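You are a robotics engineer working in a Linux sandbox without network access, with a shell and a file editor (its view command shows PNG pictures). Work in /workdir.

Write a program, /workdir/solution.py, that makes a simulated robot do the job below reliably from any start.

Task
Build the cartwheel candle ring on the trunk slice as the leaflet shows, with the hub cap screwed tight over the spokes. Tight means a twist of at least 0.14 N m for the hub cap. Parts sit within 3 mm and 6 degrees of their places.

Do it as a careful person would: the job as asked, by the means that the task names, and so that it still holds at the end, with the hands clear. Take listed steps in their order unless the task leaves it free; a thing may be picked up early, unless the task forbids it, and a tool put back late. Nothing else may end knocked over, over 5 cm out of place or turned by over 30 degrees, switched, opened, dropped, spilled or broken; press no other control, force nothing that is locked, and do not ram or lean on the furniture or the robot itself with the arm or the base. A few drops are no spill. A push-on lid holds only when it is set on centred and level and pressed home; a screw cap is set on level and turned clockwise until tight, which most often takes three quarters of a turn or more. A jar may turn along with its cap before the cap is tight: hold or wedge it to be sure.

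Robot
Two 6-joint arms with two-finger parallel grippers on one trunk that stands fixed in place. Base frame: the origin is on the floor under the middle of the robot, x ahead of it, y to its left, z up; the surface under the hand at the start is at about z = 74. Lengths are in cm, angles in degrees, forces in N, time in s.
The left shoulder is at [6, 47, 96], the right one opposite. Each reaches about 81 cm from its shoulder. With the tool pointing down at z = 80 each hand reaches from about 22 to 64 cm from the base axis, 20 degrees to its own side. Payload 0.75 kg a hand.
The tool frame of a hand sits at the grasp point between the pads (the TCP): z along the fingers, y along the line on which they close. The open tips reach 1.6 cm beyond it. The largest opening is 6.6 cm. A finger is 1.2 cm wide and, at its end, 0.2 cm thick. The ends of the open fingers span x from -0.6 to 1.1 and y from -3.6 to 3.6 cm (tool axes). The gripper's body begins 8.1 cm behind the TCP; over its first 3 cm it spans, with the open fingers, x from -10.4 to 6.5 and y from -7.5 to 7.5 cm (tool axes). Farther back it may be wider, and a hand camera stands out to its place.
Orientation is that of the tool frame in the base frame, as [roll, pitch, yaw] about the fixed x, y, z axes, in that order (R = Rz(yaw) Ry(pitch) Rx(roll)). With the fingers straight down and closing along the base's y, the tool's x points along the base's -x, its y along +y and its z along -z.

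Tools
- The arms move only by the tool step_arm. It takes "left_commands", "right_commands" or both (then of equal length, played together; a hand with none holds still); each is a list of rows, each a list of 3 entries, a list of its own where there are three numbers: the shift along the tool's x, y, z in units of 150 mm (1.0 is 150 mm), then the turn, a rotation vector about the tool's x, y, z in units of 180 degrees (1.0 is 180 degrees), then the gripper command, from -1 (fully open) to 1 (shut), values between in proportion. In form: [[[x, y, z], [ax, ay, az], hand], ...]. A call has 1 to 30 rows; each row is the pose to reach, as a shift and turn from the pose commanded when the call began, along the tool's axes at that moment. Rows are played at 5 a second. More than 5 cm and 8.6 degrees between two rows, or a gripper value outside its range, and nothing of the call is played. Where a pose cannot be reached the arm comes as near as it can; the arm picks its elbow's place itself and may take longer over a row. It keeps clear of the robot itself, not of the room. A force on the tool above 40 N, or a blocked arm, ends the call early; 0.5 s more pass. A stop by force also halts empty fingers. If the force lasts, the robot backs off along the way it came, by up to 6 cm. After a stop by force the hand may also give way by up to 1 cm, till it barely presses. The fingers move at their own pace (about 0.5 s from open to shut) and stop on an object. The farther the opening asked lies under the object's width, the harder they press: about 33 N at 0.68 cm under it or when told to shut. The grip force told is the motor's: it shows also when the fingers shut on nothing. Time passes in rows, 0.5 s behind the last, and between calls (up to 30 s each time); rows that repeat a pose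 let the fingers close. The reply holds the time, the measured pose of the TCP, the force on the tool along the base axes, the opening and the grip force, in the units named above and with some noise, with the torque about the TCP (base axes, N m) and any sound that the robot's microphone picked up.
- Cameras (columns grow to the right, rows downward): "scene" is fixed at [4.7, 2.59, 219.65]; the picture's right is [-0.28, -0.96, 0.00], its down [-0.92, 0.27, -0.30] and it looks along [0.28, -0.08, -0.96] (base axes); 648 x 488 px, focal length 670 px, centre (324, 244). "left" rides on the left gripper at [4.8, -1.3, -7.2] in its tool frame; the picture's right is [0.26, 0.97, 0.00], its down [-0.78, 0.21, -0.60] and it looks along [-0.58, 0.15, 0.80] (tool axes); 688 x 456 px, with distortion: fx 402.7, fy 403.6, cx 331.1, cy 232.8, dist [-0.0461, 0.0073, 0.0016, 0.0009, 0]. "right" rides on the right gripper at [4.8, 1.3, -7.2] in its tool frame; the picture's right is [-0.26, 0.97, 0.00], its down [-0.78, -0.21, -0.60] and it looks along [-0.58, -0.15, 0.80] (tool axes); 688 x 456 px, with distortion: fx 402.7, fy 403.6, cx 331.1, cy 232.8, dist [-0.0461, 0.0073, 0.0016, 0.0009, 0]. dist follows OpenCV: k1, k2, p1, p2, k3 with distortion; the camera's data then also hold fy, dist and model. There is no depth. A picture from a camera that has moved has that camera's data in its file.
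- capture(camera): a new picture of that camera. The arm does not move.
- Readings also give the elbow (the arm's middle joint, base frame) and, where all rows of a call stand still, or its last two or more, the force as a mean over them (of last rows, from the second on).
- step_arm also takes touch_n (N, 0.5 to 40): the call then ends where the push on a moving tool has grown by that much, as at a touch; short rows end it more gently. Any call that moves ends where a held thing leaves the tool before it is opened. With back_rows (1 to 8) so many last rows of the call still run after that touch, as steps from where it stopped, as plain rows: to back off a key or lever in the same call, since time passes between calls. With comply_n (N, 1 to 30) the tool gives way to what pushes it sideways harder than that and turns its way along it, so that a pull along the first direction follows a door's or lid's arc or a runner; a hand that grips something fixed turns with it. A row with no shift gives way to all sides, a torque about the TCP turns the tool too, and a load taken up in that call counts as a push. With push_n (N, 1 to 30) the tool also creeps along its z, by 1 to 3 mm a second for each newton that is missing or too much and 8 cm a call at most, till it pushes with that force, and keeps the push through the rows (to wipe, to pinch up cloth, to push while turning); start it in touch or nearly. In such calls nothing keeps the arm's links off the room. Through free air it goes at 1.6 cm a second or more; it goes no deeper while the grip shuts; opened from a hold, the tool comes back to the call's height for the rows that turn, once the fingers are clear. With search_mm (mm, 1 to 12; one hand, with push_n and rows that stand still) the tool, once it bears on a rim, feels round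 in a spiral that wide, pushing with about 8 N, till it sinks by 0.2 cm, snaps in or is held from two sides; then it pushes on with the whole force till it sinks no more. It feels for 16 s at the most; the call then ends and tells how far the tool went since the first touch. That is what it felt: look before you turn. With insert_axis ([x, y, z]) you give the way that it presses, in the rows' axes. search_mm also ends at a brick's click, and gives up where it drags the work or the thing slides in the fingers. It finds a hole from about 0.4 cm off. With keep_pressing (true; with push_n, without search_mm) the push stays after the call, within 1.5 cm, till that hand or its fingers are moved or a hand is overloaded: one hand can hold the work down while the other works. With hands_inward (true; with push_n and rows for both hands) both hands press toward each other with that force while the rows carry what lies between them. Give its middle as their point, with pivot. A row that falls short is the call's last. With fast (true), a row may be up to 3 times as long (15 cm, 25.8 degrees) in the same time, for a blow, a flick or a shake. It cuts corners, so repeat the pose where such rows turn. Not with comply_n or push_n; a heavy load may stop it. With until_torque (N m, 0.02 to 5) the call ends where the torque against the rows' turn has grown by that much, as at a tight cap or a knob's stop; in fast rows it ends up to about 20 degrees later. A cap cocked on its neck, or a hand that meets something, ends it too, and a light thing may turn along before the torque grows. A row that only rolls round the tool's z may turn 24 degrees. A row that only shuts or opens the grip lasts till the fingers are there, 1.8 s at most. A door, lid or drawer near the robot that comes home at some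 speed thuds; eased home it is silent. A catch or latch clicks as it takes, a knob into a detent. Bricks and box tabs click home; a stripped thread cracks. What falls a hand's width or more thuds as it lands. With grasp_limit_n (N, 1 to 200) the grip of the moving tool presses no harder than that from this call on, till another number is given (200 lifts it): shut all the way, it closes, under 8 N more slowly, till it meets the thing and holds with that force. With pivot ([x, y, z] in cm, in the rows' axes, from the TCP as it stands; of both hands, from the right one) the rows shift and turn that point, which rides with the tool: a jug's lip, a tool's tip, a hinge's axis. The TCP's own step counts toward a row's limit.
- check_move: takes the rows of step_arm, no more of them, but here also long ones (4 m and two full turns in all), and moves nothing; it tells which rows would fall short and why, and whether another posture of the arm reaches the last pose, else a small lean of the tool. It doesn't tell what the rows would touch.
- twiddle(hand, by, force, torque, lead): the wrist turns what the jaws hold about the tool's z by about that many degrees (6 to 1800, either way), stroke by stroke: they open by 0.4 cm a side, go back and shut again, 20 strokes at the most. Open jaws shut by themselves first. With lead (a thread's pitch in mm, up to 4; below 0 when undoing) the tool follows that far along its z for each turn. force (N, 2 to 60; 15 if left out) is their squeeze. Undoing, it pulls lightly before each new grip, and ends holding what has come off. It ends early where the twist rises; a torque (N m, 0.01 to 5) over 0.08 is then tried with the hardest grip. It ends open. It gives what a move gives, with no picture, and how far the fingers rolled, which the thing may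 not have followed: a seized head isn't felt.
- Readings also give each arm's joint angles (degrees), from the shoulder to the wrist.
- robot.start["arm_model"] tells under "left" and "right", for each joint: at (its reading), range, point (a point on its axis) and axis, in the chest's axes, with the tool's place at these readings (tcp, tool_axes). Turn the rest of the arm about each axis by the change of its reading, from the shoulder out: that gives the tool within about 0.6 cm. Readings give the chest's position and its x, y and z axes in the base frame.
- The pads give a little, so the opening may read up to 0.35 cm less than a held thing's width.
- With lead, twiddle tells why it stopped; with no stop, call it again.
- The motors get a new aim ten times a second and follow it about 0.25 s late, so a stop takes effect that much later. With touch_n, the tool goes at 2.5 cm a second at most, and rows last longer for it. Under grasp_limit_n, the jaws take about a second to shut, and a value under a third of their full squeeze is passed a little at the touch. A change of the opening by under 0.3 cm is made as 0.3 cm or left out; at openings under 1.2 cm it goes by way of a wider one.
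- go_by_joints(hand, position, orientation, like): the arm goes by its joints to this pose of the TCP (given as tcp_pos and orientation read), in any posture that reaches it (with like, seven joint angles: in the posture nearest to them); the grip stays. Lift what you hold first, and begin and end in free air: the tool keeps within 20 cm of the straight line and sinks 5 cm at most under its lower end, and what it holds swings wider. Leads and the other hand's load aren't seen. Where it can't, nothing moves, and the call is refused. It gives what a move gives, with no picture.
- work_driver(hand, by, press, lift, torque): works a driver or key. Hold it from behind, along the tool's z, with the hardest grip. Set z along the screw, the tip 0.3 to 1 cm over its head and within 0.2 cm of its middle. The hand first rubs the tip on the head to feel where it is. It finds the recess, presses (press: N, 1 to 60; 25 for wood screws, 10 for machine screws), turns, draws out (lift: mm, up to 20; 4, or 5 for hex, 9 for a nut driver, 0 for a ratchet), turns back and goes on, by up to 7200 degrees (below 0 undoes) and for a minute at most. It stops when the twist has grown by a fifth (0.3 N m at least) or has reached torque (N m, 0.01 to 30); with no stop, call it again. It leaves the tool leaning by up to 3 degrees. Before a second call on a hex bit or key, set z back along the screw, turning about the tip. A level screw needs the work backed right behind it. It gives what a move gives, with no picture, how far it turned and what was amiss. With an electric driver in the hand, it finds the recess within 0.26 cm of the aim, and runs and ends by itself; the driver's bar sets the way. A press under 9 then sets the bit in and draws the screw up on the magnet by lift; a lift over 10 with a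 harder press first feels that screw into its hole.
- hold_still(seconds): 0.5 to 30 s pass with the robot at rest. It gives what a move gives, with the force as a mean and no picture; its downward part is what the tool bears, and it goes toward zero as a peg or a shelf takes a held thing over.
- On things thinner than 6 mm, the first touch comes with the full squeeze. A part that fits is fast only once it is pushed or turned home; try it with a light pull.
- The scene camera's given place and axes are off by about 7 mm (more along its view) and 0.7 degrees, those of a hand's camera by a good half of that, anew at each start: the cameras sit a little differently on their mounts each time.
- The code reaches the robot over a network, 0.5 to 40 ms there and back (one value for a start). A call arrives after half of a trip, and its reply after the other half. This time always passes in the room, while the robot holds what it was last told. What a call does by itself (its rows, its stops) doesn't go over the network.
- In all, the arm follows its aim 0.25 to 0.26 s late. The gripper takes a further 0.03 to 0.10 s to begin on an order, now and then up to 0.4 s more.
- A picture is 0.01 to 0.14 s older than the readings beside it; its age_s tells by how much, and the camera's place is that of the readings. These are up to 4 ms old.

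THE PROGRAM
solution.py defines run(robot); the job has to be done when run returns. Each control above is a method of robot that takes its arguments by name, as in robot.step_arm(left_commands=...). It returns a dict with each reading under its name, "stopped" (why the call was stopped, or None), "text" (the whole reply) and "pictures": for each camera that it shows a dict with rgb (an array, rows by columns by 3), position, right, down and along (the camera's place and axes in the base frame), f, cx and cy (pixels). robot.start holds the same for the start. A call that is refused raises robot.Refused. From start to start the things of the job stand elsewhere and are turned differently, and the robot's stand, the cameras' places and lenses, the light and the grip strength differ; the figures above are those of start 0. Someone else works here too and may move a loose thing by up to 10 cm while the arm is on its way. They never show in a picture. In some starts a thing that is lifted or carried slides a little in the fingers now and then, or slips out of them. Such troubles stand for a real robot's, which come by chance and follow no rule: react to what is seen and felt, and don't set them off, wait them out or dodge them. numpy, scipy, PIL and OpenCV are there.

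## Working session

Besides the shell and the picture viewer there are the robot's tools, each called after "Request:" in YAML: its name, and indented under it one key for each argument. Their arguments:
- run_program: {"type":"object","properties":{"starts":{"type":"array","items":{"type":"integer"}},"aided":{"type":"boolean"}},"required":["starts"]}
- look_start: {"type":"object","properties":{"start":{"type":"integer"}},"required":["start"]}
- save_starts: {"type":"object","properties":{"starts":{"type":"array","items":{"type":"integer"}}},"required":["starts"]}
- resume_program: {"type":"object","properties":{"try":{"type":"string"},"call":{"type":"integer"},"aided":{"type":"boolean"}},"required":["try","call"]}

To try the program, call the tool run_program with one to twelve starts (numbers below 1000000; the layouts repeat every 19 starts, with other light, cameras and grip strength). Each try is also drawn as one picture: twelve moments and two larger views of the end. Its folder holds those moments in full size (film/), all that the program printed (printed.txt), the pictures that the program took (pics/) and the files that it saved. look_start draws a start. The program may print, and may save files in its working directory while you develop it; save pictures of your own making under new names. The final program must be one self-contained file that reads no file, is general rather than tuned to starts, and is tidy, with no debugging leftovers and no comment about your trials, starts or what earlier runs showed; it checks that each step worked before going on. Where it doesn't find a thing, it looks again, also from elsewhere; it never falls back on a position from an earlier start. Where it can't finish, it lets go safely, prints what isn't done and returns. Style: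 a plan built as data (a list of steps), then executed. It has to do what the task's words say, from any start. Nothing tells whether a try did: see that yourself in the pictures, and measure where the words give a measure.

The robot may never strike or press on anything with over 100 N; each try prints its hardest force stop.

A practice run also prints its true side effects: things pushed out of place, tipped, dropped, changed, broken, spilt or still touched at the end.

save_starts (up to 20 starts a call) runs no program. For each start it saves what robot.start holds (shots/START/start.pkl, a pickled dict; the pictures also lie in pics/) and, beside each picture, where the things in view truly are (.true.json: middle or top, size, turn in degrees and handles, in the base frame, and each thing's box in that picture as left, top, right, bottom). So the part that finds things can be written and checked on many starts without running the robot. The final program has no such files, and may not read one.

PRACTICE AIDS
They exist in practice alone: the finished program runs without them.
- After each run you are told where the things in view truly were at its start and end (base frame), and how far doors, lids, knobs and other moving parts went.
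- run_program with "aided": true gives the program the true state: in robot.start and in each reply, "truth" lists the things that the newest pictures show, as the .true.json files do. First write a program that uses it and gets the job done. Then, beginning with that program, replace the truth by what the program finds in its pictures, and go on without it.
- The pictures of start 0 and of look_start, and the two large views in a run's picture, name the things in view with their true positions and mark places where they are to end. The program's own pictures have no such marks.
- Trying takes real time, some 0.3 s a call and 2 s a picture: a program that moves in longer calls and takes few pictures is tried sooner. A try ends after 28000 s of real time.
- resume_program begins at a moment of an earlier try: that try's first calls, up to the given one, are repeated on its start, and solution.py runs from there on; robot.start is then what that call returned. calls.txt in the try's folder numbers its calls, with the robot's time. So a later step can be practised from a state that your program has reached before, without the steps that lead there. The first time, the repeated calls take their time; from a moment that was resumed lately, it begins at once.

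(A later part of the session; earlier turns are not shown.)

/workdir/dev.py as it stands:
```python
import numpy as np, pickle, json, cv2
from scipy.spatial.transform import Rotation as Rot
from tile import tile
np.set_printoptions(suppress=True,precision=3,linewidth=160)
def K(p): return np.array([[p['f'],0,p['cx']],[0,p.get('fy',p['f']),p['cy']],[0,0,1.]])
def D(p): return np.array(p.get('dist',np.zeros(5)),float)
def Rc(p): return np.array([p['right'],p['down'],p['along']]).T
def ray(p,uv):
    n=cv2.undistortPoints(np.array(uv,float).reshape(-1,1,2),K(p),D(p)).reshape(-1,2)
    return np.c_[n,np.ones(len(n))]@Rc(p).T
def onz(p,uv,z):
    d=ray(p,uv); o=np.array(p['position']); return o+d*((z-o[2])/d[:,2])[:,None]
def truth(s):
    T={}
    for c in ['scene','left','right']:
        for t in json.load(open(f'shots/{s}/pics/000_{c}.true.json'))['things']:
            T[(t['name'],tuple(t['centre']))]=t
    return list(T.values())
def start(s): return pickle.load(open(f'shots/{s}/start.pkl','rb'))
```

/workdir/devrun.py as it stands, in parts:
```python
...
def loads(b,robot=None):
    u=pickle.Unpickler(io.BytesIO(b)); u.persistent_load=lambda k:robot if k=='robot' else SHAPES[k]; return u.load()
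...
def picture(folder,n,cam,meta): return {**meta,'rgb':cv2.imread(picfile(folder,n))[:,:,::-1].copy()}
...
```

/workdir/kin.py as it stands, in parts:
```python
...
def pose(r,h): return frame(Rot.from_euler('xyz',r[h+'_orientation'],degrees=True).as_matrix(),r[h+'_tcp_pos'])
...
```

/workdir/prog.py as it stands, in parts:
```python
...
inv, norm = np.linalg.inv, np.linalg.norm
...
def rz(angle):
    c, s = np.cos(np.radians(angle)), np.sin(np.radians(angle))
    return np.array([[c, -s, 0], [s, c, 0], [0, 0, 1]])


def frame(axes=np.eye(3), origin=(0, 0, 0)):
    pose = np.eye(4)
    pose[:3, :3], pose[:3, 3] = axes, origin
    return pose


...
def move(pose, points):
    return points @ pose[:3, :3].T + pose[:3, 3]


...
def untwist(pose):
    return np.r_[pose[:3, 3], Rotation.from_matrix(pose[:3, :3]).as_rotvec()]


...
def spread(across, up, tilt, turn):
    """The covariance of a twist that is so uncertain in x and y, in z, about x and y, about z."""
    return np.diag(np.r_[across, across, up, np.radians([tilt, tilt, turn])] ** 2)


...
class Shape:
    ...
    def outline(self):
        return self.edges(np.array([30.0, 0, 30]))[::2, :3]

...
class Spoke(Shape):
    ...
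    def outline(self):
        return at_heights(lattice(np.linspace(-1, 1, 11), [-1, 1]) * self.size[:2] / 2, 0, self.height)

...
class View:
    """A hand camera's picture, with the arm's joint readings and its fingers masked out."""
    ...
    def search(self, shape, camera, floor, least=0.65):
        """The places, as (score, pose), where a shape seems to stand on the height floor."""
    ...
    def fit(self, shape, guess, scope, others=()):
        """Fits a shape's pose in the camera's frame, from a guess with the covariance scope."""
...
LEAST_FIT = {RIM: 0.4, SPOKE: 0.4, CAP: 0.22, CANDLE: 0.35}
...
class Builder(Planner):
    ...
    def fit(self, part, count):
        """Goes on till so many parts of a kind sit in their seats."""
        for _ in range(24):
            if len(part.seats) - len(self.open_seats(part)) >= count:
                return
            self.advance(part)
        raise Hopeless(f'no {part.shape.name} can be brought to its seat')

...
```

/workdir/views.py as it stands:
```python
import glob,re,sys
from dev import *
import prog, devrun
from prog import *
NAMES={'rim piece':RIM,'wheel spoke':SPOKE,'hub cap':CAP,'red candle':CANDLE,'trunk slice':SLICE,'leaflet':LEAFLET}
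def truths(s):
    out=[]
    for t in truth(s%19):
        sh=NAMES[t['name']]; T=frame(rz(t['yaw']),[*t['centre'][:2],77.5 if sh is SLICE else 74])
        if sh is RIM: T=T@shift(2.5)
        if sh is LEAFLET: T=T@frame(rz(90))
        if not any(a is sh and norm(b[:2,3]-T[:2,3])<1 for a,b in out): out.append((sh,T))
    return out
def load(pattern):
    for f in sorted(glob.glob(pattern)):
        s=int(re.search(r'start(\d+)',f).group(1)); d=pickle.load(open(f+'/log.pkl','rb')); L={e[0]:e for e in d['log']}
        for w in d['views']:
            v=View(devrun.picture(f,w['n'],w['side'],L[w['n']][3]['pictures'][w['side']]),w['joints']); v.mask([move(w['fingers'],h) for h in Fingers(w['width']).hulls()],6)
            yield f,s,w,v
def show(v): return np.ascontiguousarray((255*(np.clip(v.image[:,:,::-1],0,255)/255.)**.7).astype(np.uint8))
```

```bash
cd /workdir && python3 tr.py 041 ' cal ' | cut -c1-110; python3 - <<'E'
import pickle
d=pickle.load(open('/workdir/runs/041_start2020/log.pkl','rb'))
print([e[0] for e in d['log'] if 'camera' in e[2] and e[0]<40])
E
cat src/d_arm.py
```

```text
== 041_start2014
[18] cal left [-0.02 -0.07 -0.01 -1.51 -3.29 -1.34] wheel [44.53 -5.92 77.11  0.98]
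[31] cal right [-0.88 -0.24  0.49  1.2  -0.51 -0.12] wheel [44.39 -5.79 77.2   0.96]
== 041_start2016
[18] cal left [ 0.04  0.01 -0.08 -1.02  1.69  0.62] wheel [ 37.26   6.13  77.37 -61.99]
[31] cal right [ 0.94  0.07 -0.38 -1.34 -1.45  0.45] wheel [ 38.     6.55  77.48 -61.24]
== 041_start2017
[18] cal left [ 0.08  0.03 -0.13 -2.85 -1.24 -0.07] wheel [ 49.02 -10.46  77.25 147.3 ]
[31] cal right [-0.86 -0.15  0.16  1.29  1.58  1.76] wheel [ 49.13 -10.09  77.23 147.47]
== 041_start2018
[18] cal left [-0.1  -0.22  0.03 -0.4  -0.23 -5.42] wheel [52.37  5.39 77.77 25.96]
[31] cal right [ 0.05  0.21  0.52 -3.11  1.28  3.1 ] wheel [52.41  5.07 77.41 26.53]
== 041_start2019
[18] cal left [-0.03 -0.07  0.11  1.63 -0.87 -0.75] wheel [51.7   2.11 77.68 33.02]
[31] cal right [-0.65 -0.07  0.1   0.94  1.78 -0.47] wheel [50.87  1.39 77.52 32.21]
== 041_start2020
[18] cal left [ 0.05 -0.01 -0.08 -1.52  0.34  2.73] wheel [ 38.15   5.18  77.4  -61.22]
[31] cal right [-0.36 -0.34 -0.7  10.03 -1.68 -1.79] wheel [ 36.91   8.22  77.39 -57.49]
== 041_start2022
[18] cal left [-0.1   0.02 -0.1   1.83  0.97 -1.13] wheel [  44.09    4.37   77.53 -114.73]
[31] cal right [ 0.31 -0.04 -0.06  0.39 -1.74 -2.16] wheel [  44.24    4.39   77.3  -114.57]
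== 041_start2023
[18] cal left [ 0.02  0.07  0.08 -1.44 -0.79 -0.31] wheel [ 52.8  -10.54  77.16 -90.71]
[31] cal right [ 0.49 -0.08  0.27 -2.25 -1.52 -1.99] wheel [ 53.37 -10.26  77.26 -90.2 ]
== 041_start2025
[18] cal left [ 0.1  -0.06  0.14 -3.27  1.94  2.03] wheel [ 46.24 -10.94  77.3  -90.75]
[31] cal right [ 0.54  0.16 -0.17 -1.71  1.09 -1.14] wheel [ 47.5  -10.18  77.41 -89.74]
== 041_start2027
[18] cal left [ 0.06 -0.   -0.26 -3.6  -2.3  -1.79] wheel [ 49.47   2.42  77.44 161.37]
[31] cal right [-1.25 -0.16 -0.08  1.64  0.92  1.9 ] wheel [ 49.87   3.07  77.44 162.1 ]
== 041_start2031
[18] cal left [ 0.03  0.25 -0.35  1.66 -1.24  0.51] wheel [ 61.26  -5.97  77.14 155.76]
[31] cal right [-0.83  0.18 -0.42  0.86  2.8  -0.27] wheel [ 59.99  -6.98  77.3  154.68]
== 041_start2032
[18] cal left [-0.08 -0.03  0.15  1.17  1.52 -0.01] wheel [45.83  5.58 77.52 33.68]
[31] cal right [ 0.67  0.31 -0.08 -2.93  1.3   0.42] wheel [45.85  5.19 77.54 33.79]
[4, 6, 8, 10, 12, 14, 16, 18, 21, 23, 25, 27, 29, 31, 33, 35, 37, 39]
# ---------------------------------------------------------------------------- arms

OPEN, UPPER_ARM, FOREARM, HAND_LENGTH = 6.6, np.array([6.0, 0.0, 30.0]), 30.0, 20.0
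LONGEST_STRETCH, EMPTY = 60.1, 0.3


class Arm:
    """One arm: its kinematics and the joint angles that it was last told, which rows build on."""

    def __init__(self, robot, side):
        self.robot, self.side = robot, side
        self.outward = 1 if side == 'left' else -1
        self.shoulder = np.array([6.0, 47.0 * self.outward, 96.0])
        self.limits = np.delete(robot.start['arm_model'][side]['range'], 2, 0).T
        self.limits[0, 1] = -15  # Leaning back any farther swings the elbow out into the room.
        self.friction = np.array([[-0.12, -0.15, -0.05, -0.15, -0.3, -0.25], [0.1, 0.8, 0.8, 0.15, 0.3, 0.15]])
        self.read(robot.start)
        self.aim, self.opening, self.load, self.stop = self.joints, OPEN, None, None
        picture = robot.start['pictures'][side]
        axes = Rotation.from_matrix(np.array([picture[axis] for axis in ('right', 'down', 'along')]).T)
        self.mount = inv(self.forward(self.joints)) @ frame(axes.as_matrix(), picture['position'])
        self.fingers = inv(self.mount)

    def forward(self, joints):
        waist, shoulder, elbow, forearm, wrist, roll = joints
        lower = rz(waist) @ ry(shoulder + elbow)
        axes = lower @ rz(forearm) @ ry(wrist) @ rz(roll)
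        return frame(axes, self.shoulder + rz(waist) @ ry(shoulder) @ UPPER_ARM
                     + FOREARM * lower[:, 2] + HAND_LENGTH * axes[:, 2])

    def inverse(self, pose, longest=LONGEST_STRETCH):
        """The joint angles for a tool pose; where it is too far, those that reach toward it."""
        wrist = pose[:3, 3] - HAND_LENGTH * pose[:3, 2] - self.shoulder
        span, upper = np.clip(norm(wrist), 5, longest), norm(UPPER_ARM)
        crank = np.degrees(np.arctan2(UPPER_ARM[0], UPPER_ARM[2]))
        bend = np.degrees(np.arccos((span ** 2 - upper ** 2 - FOREARM ** 2) / (2 * upper * FOREARM)))
        rise = np.degrees(np.arccos((span ** 2 + upper ** 2 - FOREARM ** 2) / (2 * upper * span)))
        waist, elbow = bearing(wrist), bend + crank
        shoulder = bearing([wrist[2], norm(wrist[:2])]) - rise - crank
        hand = (rz(waist) @ ry(shoulder + elbow)).T @ pose[:3, :3]
        return np.array([waist, shoulder, elbow, bearing(hand[:2, 2]), lean_of(hand),
                         bearing([-hand[2, 0], hand[2, 1]])])

    def slack(self, joints):
        """How many degrees the joints are from their limits and from the stretched wrist and elbow."""
        return min((joints - self.limits[0]).min(), (self.limits[1] - joints).min(),
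                   (joints[2] - 26) / 2, (joints[4] - 13) / 2, (80 - abs(joints[3])) / 2)

    def read(self, reply):
        self.reply = reply
        axes = Rotation.from_euler('xyz', reply[self.side + '_orientation'], degrees=True).as_matrix()
        self.joints = self.inverse(frame(axes, reply[self.side + '_tcp_pos']), 60.59)
        self.width = reply[self.side + '_gripper_width']

    def call(self, tool, **arguments):
        try:
            self.read(tool(**arguments))
        except self.robot.Refused as refusal:
            raise Failure(f'a move of the {self.side} arm was refused: {refusal}') from refusal

    def jump(self, joints):
        """Goes to joint angles by an absolute move, after which the aim is known for sure."""
        pose, mirror = self.forward(joints), -self.outward
        angles = Rotation.from_matrix(pose[:3, :3]).as_euler('xyz', degrees=True)
        self.call(self.robot.go_by_joints, hand=self.side, position=pose[:3, 3].tolist(), orientation=angles.tolist(),
                  like=np.insert(joints * [mirror, 1, 1, mirror, 1, mirror], 2, 0).tolist())
        self.aim = joints

    def play(self, aims, **options):
        """Plays joint aims as rows; tells whether all of them ran. After a stop the aim is set anew."""
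        for first in range(0, len(aims), 30):
            start, rows = inv(self.forward(self.aim)), []
            for aim in aims[first:first + 30]:
                step = untwist(start @ self.forward(aim))
                rows.append([(step[:3] / 15).tolist(), (step[3:] / np.pi).tolist(), 1 - 2 * self.opening / OPEN])
            self.call(self.robot.step_arm, **{self.side + '_commands': rows}, **options)
            self.aim, self.stop = aim, self.reply['stopped']
            if self.stop:
                self.aim = self.joints
                with suppress(Failure):
                    self.jump(self.aim_for(self.joints, self.joints))
                return False
        return True

    def rows_between(self, start, end, pace):
        """Joint aims along a straight line, with at most pace cm and 8 degrees between them."""
        count = 1
        while True:
            aims = np.linspace(start, end, count + 1)
            poses = [self.forward(aim) for aim in aims]
            steps = np.array([untwist(inv(a) @ b) for a, b in zip(poses, poses[1:])])
            excess = max(norm(steps[:, :3], axis=1).max() / pace, np.degrees(norm(steps[:, 3:], axis=1)).max() / 8,
                         abs(end - start)[:5].max() / count / 7)
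            if excess <= 1:
                return list(aims[1:])
            count = int(count * excess) + 1

    def aim_for(self, goal, start):
        """The aim under which the joints, coming from start against friction and weight, rest at goal."""
        upper, lower, hand = np.sin(np.radians(np.cumsum(goal[[1, 2, 4]]) + [11, 0, 0]))
        moment = 1.27 * upper + 0.45 * lower + 0.53 * hand
        lag = self.friction + [[0, share * moment, 0, 0, 0.4 * hand, 0] for share in (0.35, 1)]
        rising = np.clip(0.5 + (goal - start) / 0.12, 0, 1)
        return goal - rising * lag[0] - (1 - rising) * lag[1]

    def go(self, route, pace=4.0, **options):
        """Moves through a list of joint angles and learns how the joints lag at its end."""
        start = self.joints
        last = self.aim_for(route[0], start) - (route[0] - start)
        aims = self.rows_between(self.aim, last, pace)
        for goal in route:
            aim, travel = self.aim_for(goal, start), goal - start
            aims += self.rows_between(last, aim, pace)
            start, last = goal, aim
        if not self.play(aims + [last], **options):
            return False
        self.friction += 0.25 * np.clip(self.joints - goal, -0.4, 0.4) * [travel > 0.5, travel < -0.5]
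        return True

    def roll(self, end, pace, **options):
        """Rolls the wrist alone to an angle, by about pace degrees a row; tells whether it got there."""
        angles = np.linspace(self.aim[5], end, 2 + int(abs(end - self.aim[5]) / pace))
        return self.play([np.r_[self.aim[:5], angle] for angle in angles[1:]], **options)

    def grip(self, opening, rows=3, **options):
        self.opening = min(opening, OPEN)
        return self.play([self.aim] * rows, **options)

    def snap(self, margin=6):
        view = View(self.robot.capture(camera=self.side)['pictures'][self.side], self.joints)
        if margin:
            view.mask([move(self.fingers, hull) for hull in Fingers(self.width).hulls()], margin)
        return view


class Calibration:
    """A Kalman filter over the errors of both arms and the place of the slice.

    An arm has six joint offsets and three twists: of its base, of its camera on the hand, and a
    small drift that fades as the arm moves. The last four numbers are x, y, z and yaw of the slice.
    """
    BLOCKS = {'left': 0, 'right': 24}
    JOINTS = np.diag([0.8, 0.6, 0.8, 2.0, 2.5, 2.0]) ** 2
    BASE, MOUNT, DRIFT = spread(0.35, 0.15, 0.15, 0.1), spread(0.4, 0.4, 0.35, 0.35), spread(0.04, 0.04, 0.08, 0.08)

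    def __init__(self):
        self.state = np.r_[np.zeros(48), 0, 0, 77.5, 0]
        self.covariance = np.diag(np.r_[np.tile(np.r_[tuple(np.diag(part) for part in (
            self.JOINTS, self.BASE, self.MOUNT, self.DRIFT))], 2), 0, 0, 0.5, 0])
        self.last = {}

    def errors(self, arm, state):
        joints, base, mount, drift = state[self.BLOCKS[arm.side]:][:24].reshape(4, 6)
        return joints, shift(*arm.shoulder) @ twist(base) @ shift(*-arm.shoulder), arm.mount @ twist(mount + drift)

    def camera(self, arm, joints, state=None):
        offsets, base, mount = self.errors(arm, self.state if state is None else state)
        return base @ arm.forward(joints + offsets) @ mount

    def hand(self, arm, joints):
        """Where the tool frame truly is at these joint readings."""
        return self.camera(arm, joints) @ arm.fingers

    def spindle(self, arm):
        """The frame, in the tool's, whose z is the axis of the wrist's roll."""
        return inv(self.errors(arm, self.state)[2] @ arm.fingers)

    def solver(self, arm):
        """A function that gives the joint readings at which the tool truly has a pose."""
        offsets, base, mount = self.errors(arm, self.state)
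        before, after = inv(base), inv(mount @ arm.fingers)
        return lambda pose: arm.inverse(before @ pose @ after) - offsets

    def wheel(self, state=None):
        x, y, z, yaw = (self.state if state is None else state)[48:]
        return frame(rz(yaw), (x, y, z))

    def unsettle(self, across, turn, pose=None):
        """Allows for the slice having moved, to about the pose if one is given."""
        if pose is not None:
            self.state[[48, 49, 51]] = *pose[:2, 3], bearing(pose[:, 0])
        self.covariance[[48, 49, 51], [48, 49, 51]] += across ** 2, across ** 2, turn ** 2

    def linearise(self, arm, joints, state):
        """The slice's pose in the camera's frame, and its twist for a change of the state."""
        def seen(state):
            return inv(self.camera(arm, joints, state)) @ self.wheel(state)
        pose, jacobian = seen(state), np.zeros((6, len(state)))
        for k in np.r_[self.BLOCKS[arm.side] + np.arange(24), 48:52]:
            jacobian[:, k] = untwist(inv(pose) @ seen(state + 1e-4 * (np.arange(len(state)) == k))) / 1e-4
        return pose, jacobian

    def predict(self, arm, joints):
        """Where a picture at these joint readings should show the slice, with the covariance."""
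        drift = self.BLOCKS[arm.side] + np.arange(18, 24)
        kept = np.ones(len(self.state))
        kept[drift] = np.exp(-0.03 - norm(joints - self.last.get(arm.side, joints)) / 25)
        self.last[arm.side] = joints
        self.state *= kept
        self.covariance *= np.outer(kept, kept)
        self.covariance[np.ix_(drift, drift)] += (1 - kept[drift] ** 2) * self.DRIFT
        pose, jacobian = self.linearise(arm, joints, self.state)
        return pose, jacobian @ self.covariance @ jacobian.T

    def update(self, arm, joints, fit):
        """Takes in a fit of the slice; where it is far from what was expected, the slice has moved."""
        information, state = fit.information / 4, self.state
        for round_ in range(4):
            pose, jacobian = self.linearise(arm, joints, state)
            gap = untwist(inv(pose) @ fit.pose) + jacobian @ (state - self.state)
            weight = np.linalg.solve(information @ jacobian @ self.covariance @ jacobian.T + np.eye(6), information)
            if round_ == 0 and gap @ weight @ gap > 30:
                self.unsettle(0.2 + norm(gap[:2]), 0.5 + np.degrees(abs(gap[5])))
                continue
            gain = self.covariance @ jacobian.T @ weight
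            state = self.state + gain @ gap
        self.state = state
        self.covariance -= gain @ jacobian @ self.covariance
        self.covariance = (self.covariance + self.covariance.T) / 2
```

```bash
cd /workdir && python3 ov.py 041_start2020 21 23 25 27 29 31; python3 - <<'E'
from views import *
d=pickle.load(open('/workdir/runs/041_start2020/log.pkl','rb'))
np.set_printoptions(precision=2,suppress=True)
for k,b in d['fits']:
    if 19<k<33:
        sh,g,sc,ot,r=devrun.loads(b); t=untwist(inv(g)@r[0]); print(k,type(sh).__name__,'%.2f/%.0f'%r[2:],t[:3],np.degrees(t[3:]),'prior',np.sqrt(np.diag(sc))*[1,1,1,57,57,57])
E
```

```text
21 Fingers 0.77/86 [ 0.15 -0.04 -0.2 ] [-0.03 -0.1  -0.22] prior [0.4  0.4  0.45 0.35 0.35 0.35]
21 Wheel 0.57/179 [ 4.05  2.39 -0.36] [  2.67 -10.54   2.05] prior [2.71 2.93 1.56 3.58 3.18 3.33]
23 Fingers 0.74/83 [ 0.16 -0.04 -0.21] [-0.07 -0.06 -0.23] prior [0.4  0.4  0.45 0.35 0.35 0.35]
23 Wheel 0.57/175 [-0.18  0.42 -0.  ] [ 0.48 -0.57  0.39] prior [0.71 0.7  0.2  0.7  0.64 0.52]
25 Fingers 0.80/90 [ 0.15 -0.04 -0.21] [-0.05 -0.1  -0.2 ] prior [0.4  0.4  0.45 0.35 0.35 0.35]
25 Wheel 0.56/169 [-0.03  0.01  0.02] [-0.27  0.43 -0.35] prior [0.28 0.26 0.14 0.38 0.45 0.53]
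27 Fingers 0.87/97 [ 0.15 -0.04 -0.21] [-0.06 -0.08 -0.21] prior [0.4  0.4  0.45 0.35 0.35 0.35]
27 Wheel 0.61/157 [-0.01  0.16  0.01] [ 0.42 -0.14  0.34] prior [0.19 0.2  0.11 0.32 0.33 0.45]
29 Fingers 0.85/94 [ 0.15 -0.04 -0.21] [-0.05 -0.06 -0.21] prior [0.4  0.4  0.45 0.35 0.35 0.35]
29 Wheel 0.56/152 [-0.06 -0.16 -0.09] [ 0.21 -0.13 -0.14] prior [0.17 0.18 0.11 0.32 0.38 0.47]
31 Fingers 0.81/91 [ 0.15 -0.04 -0.21] [-0.06 -0.05 -0.21] prior [0.4  0.4  0.45 0.35 0.35 0.35]
31 Wheel 0.58/153 [ 0.03 -0.04 -0.04] [-0.03 -0.01 -0.2 ] prior [0.13 0.13 0.09 0.19 0.19 0.43]
```

View /workdir/tmp/a.png

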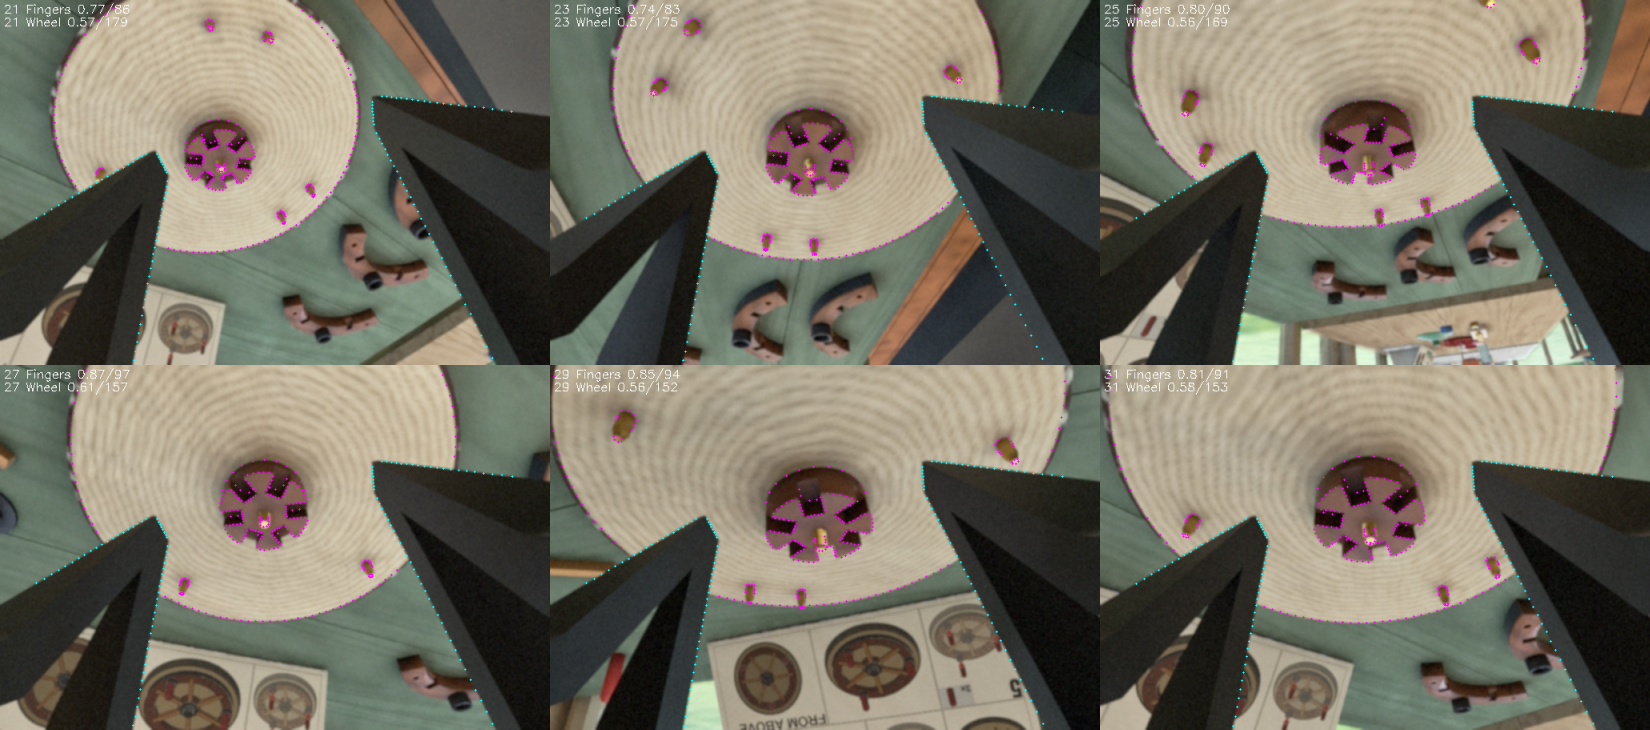

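```bash
cd /workdir && cat > nulltest.py <<'E'
from views import *
from multiprocessing import Pool
def sharpness(rgb):
    g=np.log(np.asarray(rgb,np.float32).mean(2)+15)
    fine,coarse=[ndimage.maximum_filter(ndimage.gaussian_gradient_magnitude(g,s),5) for s in (1,2.6)]
    strong=coarse>np.percentile(coarse,95)
    return np.median(fine[strong]/coarse[strong])
def one(f):
    d=pickle.load(open(f+'/log.pkl','rb')); L={e[0]:e for e in d['log']}; best={}
    for k,b in d['fits']:
        sh,g,sc,ot,r=devrun.loads(b)
        if isinstance(sh,Wheel) and r[3]>100 and L[k][2].get('camera')=='right' and len(sh.pieces)>=6 and r[2]>best.get(k,(0,))[0]: best[k]=(r[2],sh,r[0])
    ks=sorted(best); ks=ks[::max(1,len(ks)//10)]; rows=[]; rnd=np.random.default_rng(1)
    for k in ks:
        p=devrun.picture(f,k,'right',L[k][3]['pictures']['right']); _,sh,pose=best[k]; s=sharpness(p['rgb']); row=[s]
        for pw in (0,2):
            v=View(p,None); v.open=cv2.imdecode(d['masks'][k],0); v.level=v.level*(s/2.3)**pw
            row.append(v.fit(sh,pose,spread(.1,.05,.1,.4)).score)
            row.append(v.fit(sh,pose@frame(rz(0),(0.8*np.cos(k),0.8*np.sin(k),0)),spread(.1,.05,.1,.4)).score)
            row.append(v.fit(sh,pose@frame(rz(30),(0,0,0)),spread(1.2,.1,.2,4)).score)
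            row.append(v.fit(sh,pose@frame(rz(60),(0,0,0)),spread(1.2,.1,.2,4)).score)
            row.append(v.fit(sh,pose@frame(rz(k*7),(7*np.cos(k),7*np.sin(k),0)),spread(1.2,.1,.2,4)).score)
        rows.append(row)
    r=np.array(rows); m=np.median(r,0)
    return m[0],'%s s %.2f+-%.2f'%(f[5:],m[0],r[:,0].std())+''.join(' | true %.2f min %.2f null max %.2f %.2f %.2f %.2f'%(m[i],r[:,i].min(),*r[:,i+1:i+5].max(0)) for i in (1,6))
if __name__=='__main__':
    fs=sorted(sum([glob.glob('runs/'+a+'*') for a in sys.argv[1:]],[]))
    for _,l in sorted(Pool(2).map(one,fs)): print(l)
E
OMP_NUM_THREADS=1 timeout 560 python3 nulltest.py 041
```

```text
041_start2020 s 2.00+-0.01 | true 0.28 min 0.22 null max 0.39 0.17 0.30 0.04 | true 0.30 min 0.25 null max 0.42 0.19 0.32 0.05
041_start2017 s 2.19+-0.03 | true 0.33 min 0.27 null max 0.32 0.16 0.28 0.05 | true 0.34 min 0.28 null max 0.33 0.16 0.29 0.06
041_start2014 s 2.23+-0.04 | true 0.34 min 0.26 null max 0.38 0.18 0.26 0.06 | true 0.35 min 0.27 null max 0.39 0.18 0.26 0.07
041_start2022 s 2.32+-0.04 | true 0.35 min 0.29 null max 0.20 0.17 0.27 0.06 | true 0.35 min 0.28 null max 0.21 0.17 0.27 0.06
041_start2016 s 2.36+-0.06 | true 0.37 min 0.29 null max 0.48 0.18 0.36 0.07 | true 0.36 min 0.29 null max 0.46 0.17 0.35 0.06
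041_start2027 s 2.37+-0.03 | true 0.35 min 0.32 null max 0.41 0.19 0.30 0.06 | true 0.34 min 0.31 null max 0.41 0.18 0.30 0.05
041_start2019 s 2.38+-0.04 | true 0.35 min 0.29 null max 0.40 0.20 0.31 0.06 | true 0.34 min 0.29 null max 0.40 0.19 0.30 0.06
041_start2025 s 2.41+-0.03 | true 0.35 min 0.30 null max 0.48 0.20 0.29 0.06 | true 0.35 min 0.29 null max 0.48 0.19 0.28 0.05
041_start2018 s 2.44+-0.03 | true 0.38 min 0.30 null max 0.43 0.18 0.36 0.09 | true 0.37 min 0.28 null max 0.42 0.19 0.35 0.06
041_start2031 s 2.49+-0.03 | true 0.37 min 0.28 null max 0.15 0.20 0.32 0.06 | true 0.35 min 0.26 null max 0.14 0.19 0.31 0.05
041_start2023 s 2.60+-0.06 | true 0.38 min 0.29 null max 0.38 0.22 0.36 0.06 | true 0.35 min 0.26 null max 0.29 0.20 0.34 0.05
041_start2032 s 2.62+-0.03 | true 0.42 min 0.34 null max 0.50 0.19 0.40 0.06 | true 0.40 min 0.31 null max 0.47 0.18 0.38 0.05
```

```bash
cd /workdir && python3 ov.py 041_start2020 39 41 45 47 49 54
```

```text
(no output)
```

View /workdir/tmp/a.png

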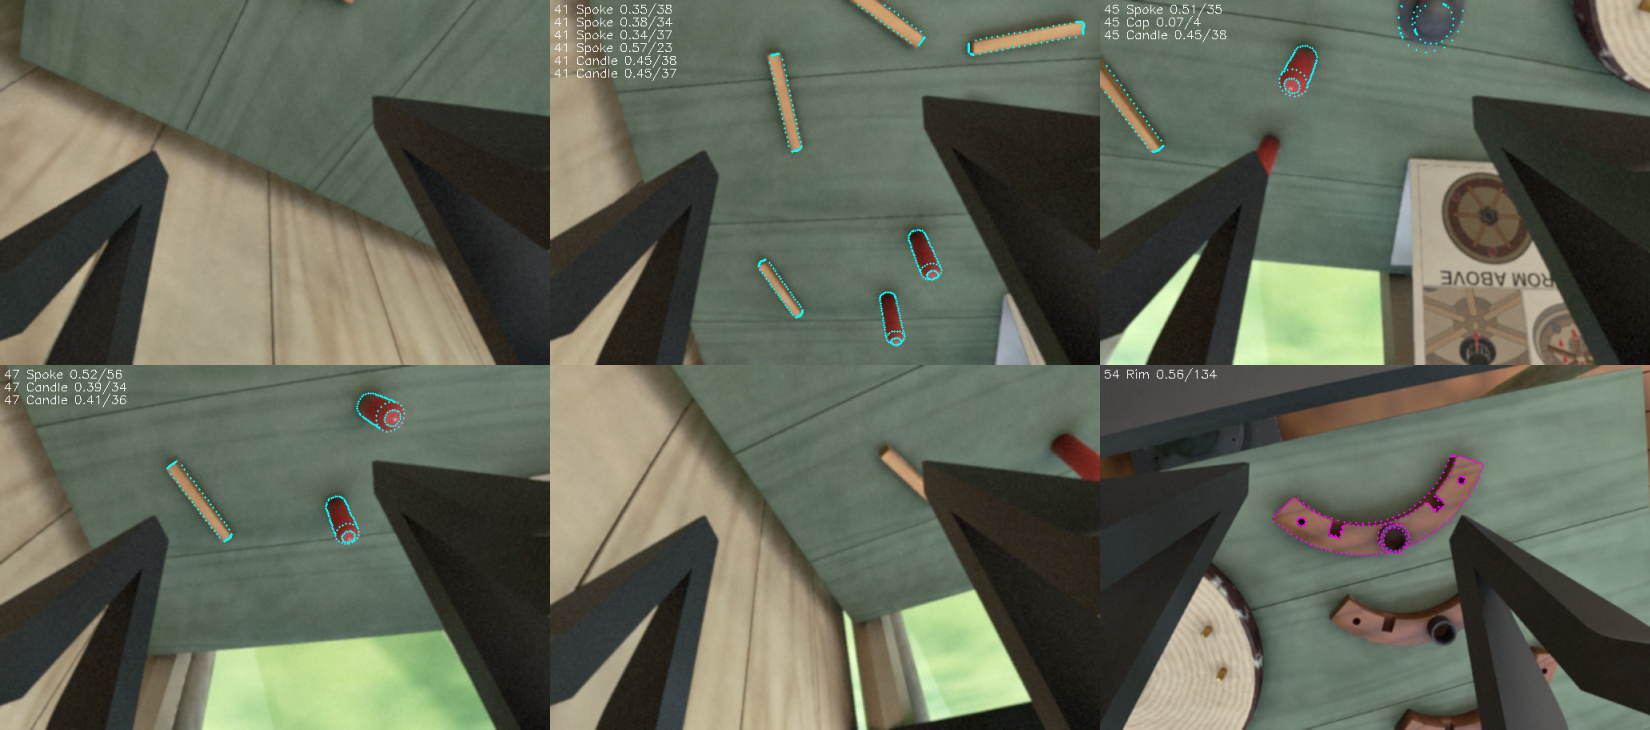

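```bash
cd /workdir && cat > stock3.py <<'E'
from views import *
from multiprocessing import Pool
def one(f):
    out=[]
    for _,s,w,v in load(f):
        if w['n']>64: break
        T=truths(s)
        for shape in LEAST_FIT:
            for score,place in v.search(shape,w['camera'],w['table'],0.8):
                fit=v.fit(shape,inv(w['camera'])@place,spread(0.35,0.2,0.15,2.5)); p=(w['camera']@fit.pose)
                d=min([norm(p[:2,3]-t[:2,3]) for a,t in T if a is shape]+[99])
                on=norm(move(p,shape.outline())[:,:2]-w['wheel'][:2,3],axis=1).min()<14
                if not on: out.append((shape.name,d,fit.score,score,s,w['n'],*p[:2,3]))
    return out
if __name__=='__main__':
    fs=sorted(sum([glob.glob('runs/'+a+'*') for a in sys.argv[1:]],[]))
    R=sum(Pool(2).map(one,fs),[])
    for sh in LEAST_FIT:
        t=np.array([r[2] for r in R if r[0]==sh.name and r[1]<4.5]); print(sh.name,len(t),'true pct',np.percentile(t,[1,5,10,25,50]).round(2))
        print('   false',[(r[4],r[5],round(r[2],2),round(r[6]),round(r[7])) for r in R if r[0]==sh.name and r[1]>=4.5 and r[2]>.15][:25])
E
OMP_NUM_THREADS=1 timeout 570 python3 stock3.py 041 036
```

```text
rim piece 213 true pct [0.18 0.23 0.26 0.5  0.54]
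   false [(1903, 58, np.float64(0.19), 44, 16), (1907, 54, np.float64(0.23), 40, 23), (1914, 56, np.float64(0.2), 50, 27), (1916, 64, np.float64(0.21), 53, 37), (2017, 58, np.float64(0.19), 48, 19), (2018, 58, np.float64(0.15), 40, 28), (2025, 58, np.float64(0.23), 41, 29), (2027, 60, np.float64(0.22), 60, 48), (2032, 54, np.float64(0.23), 29, 34)]
spoke 467 true pct [0.23 0.3  0.33 0.39 0.46]
   false []
hub cap 75 true pct [0.23 0.31 0.34 0.38 0.43]
   false []
candle 214 true pct [0.39 0.45 0.46 0.5  0.53]
   false []
```

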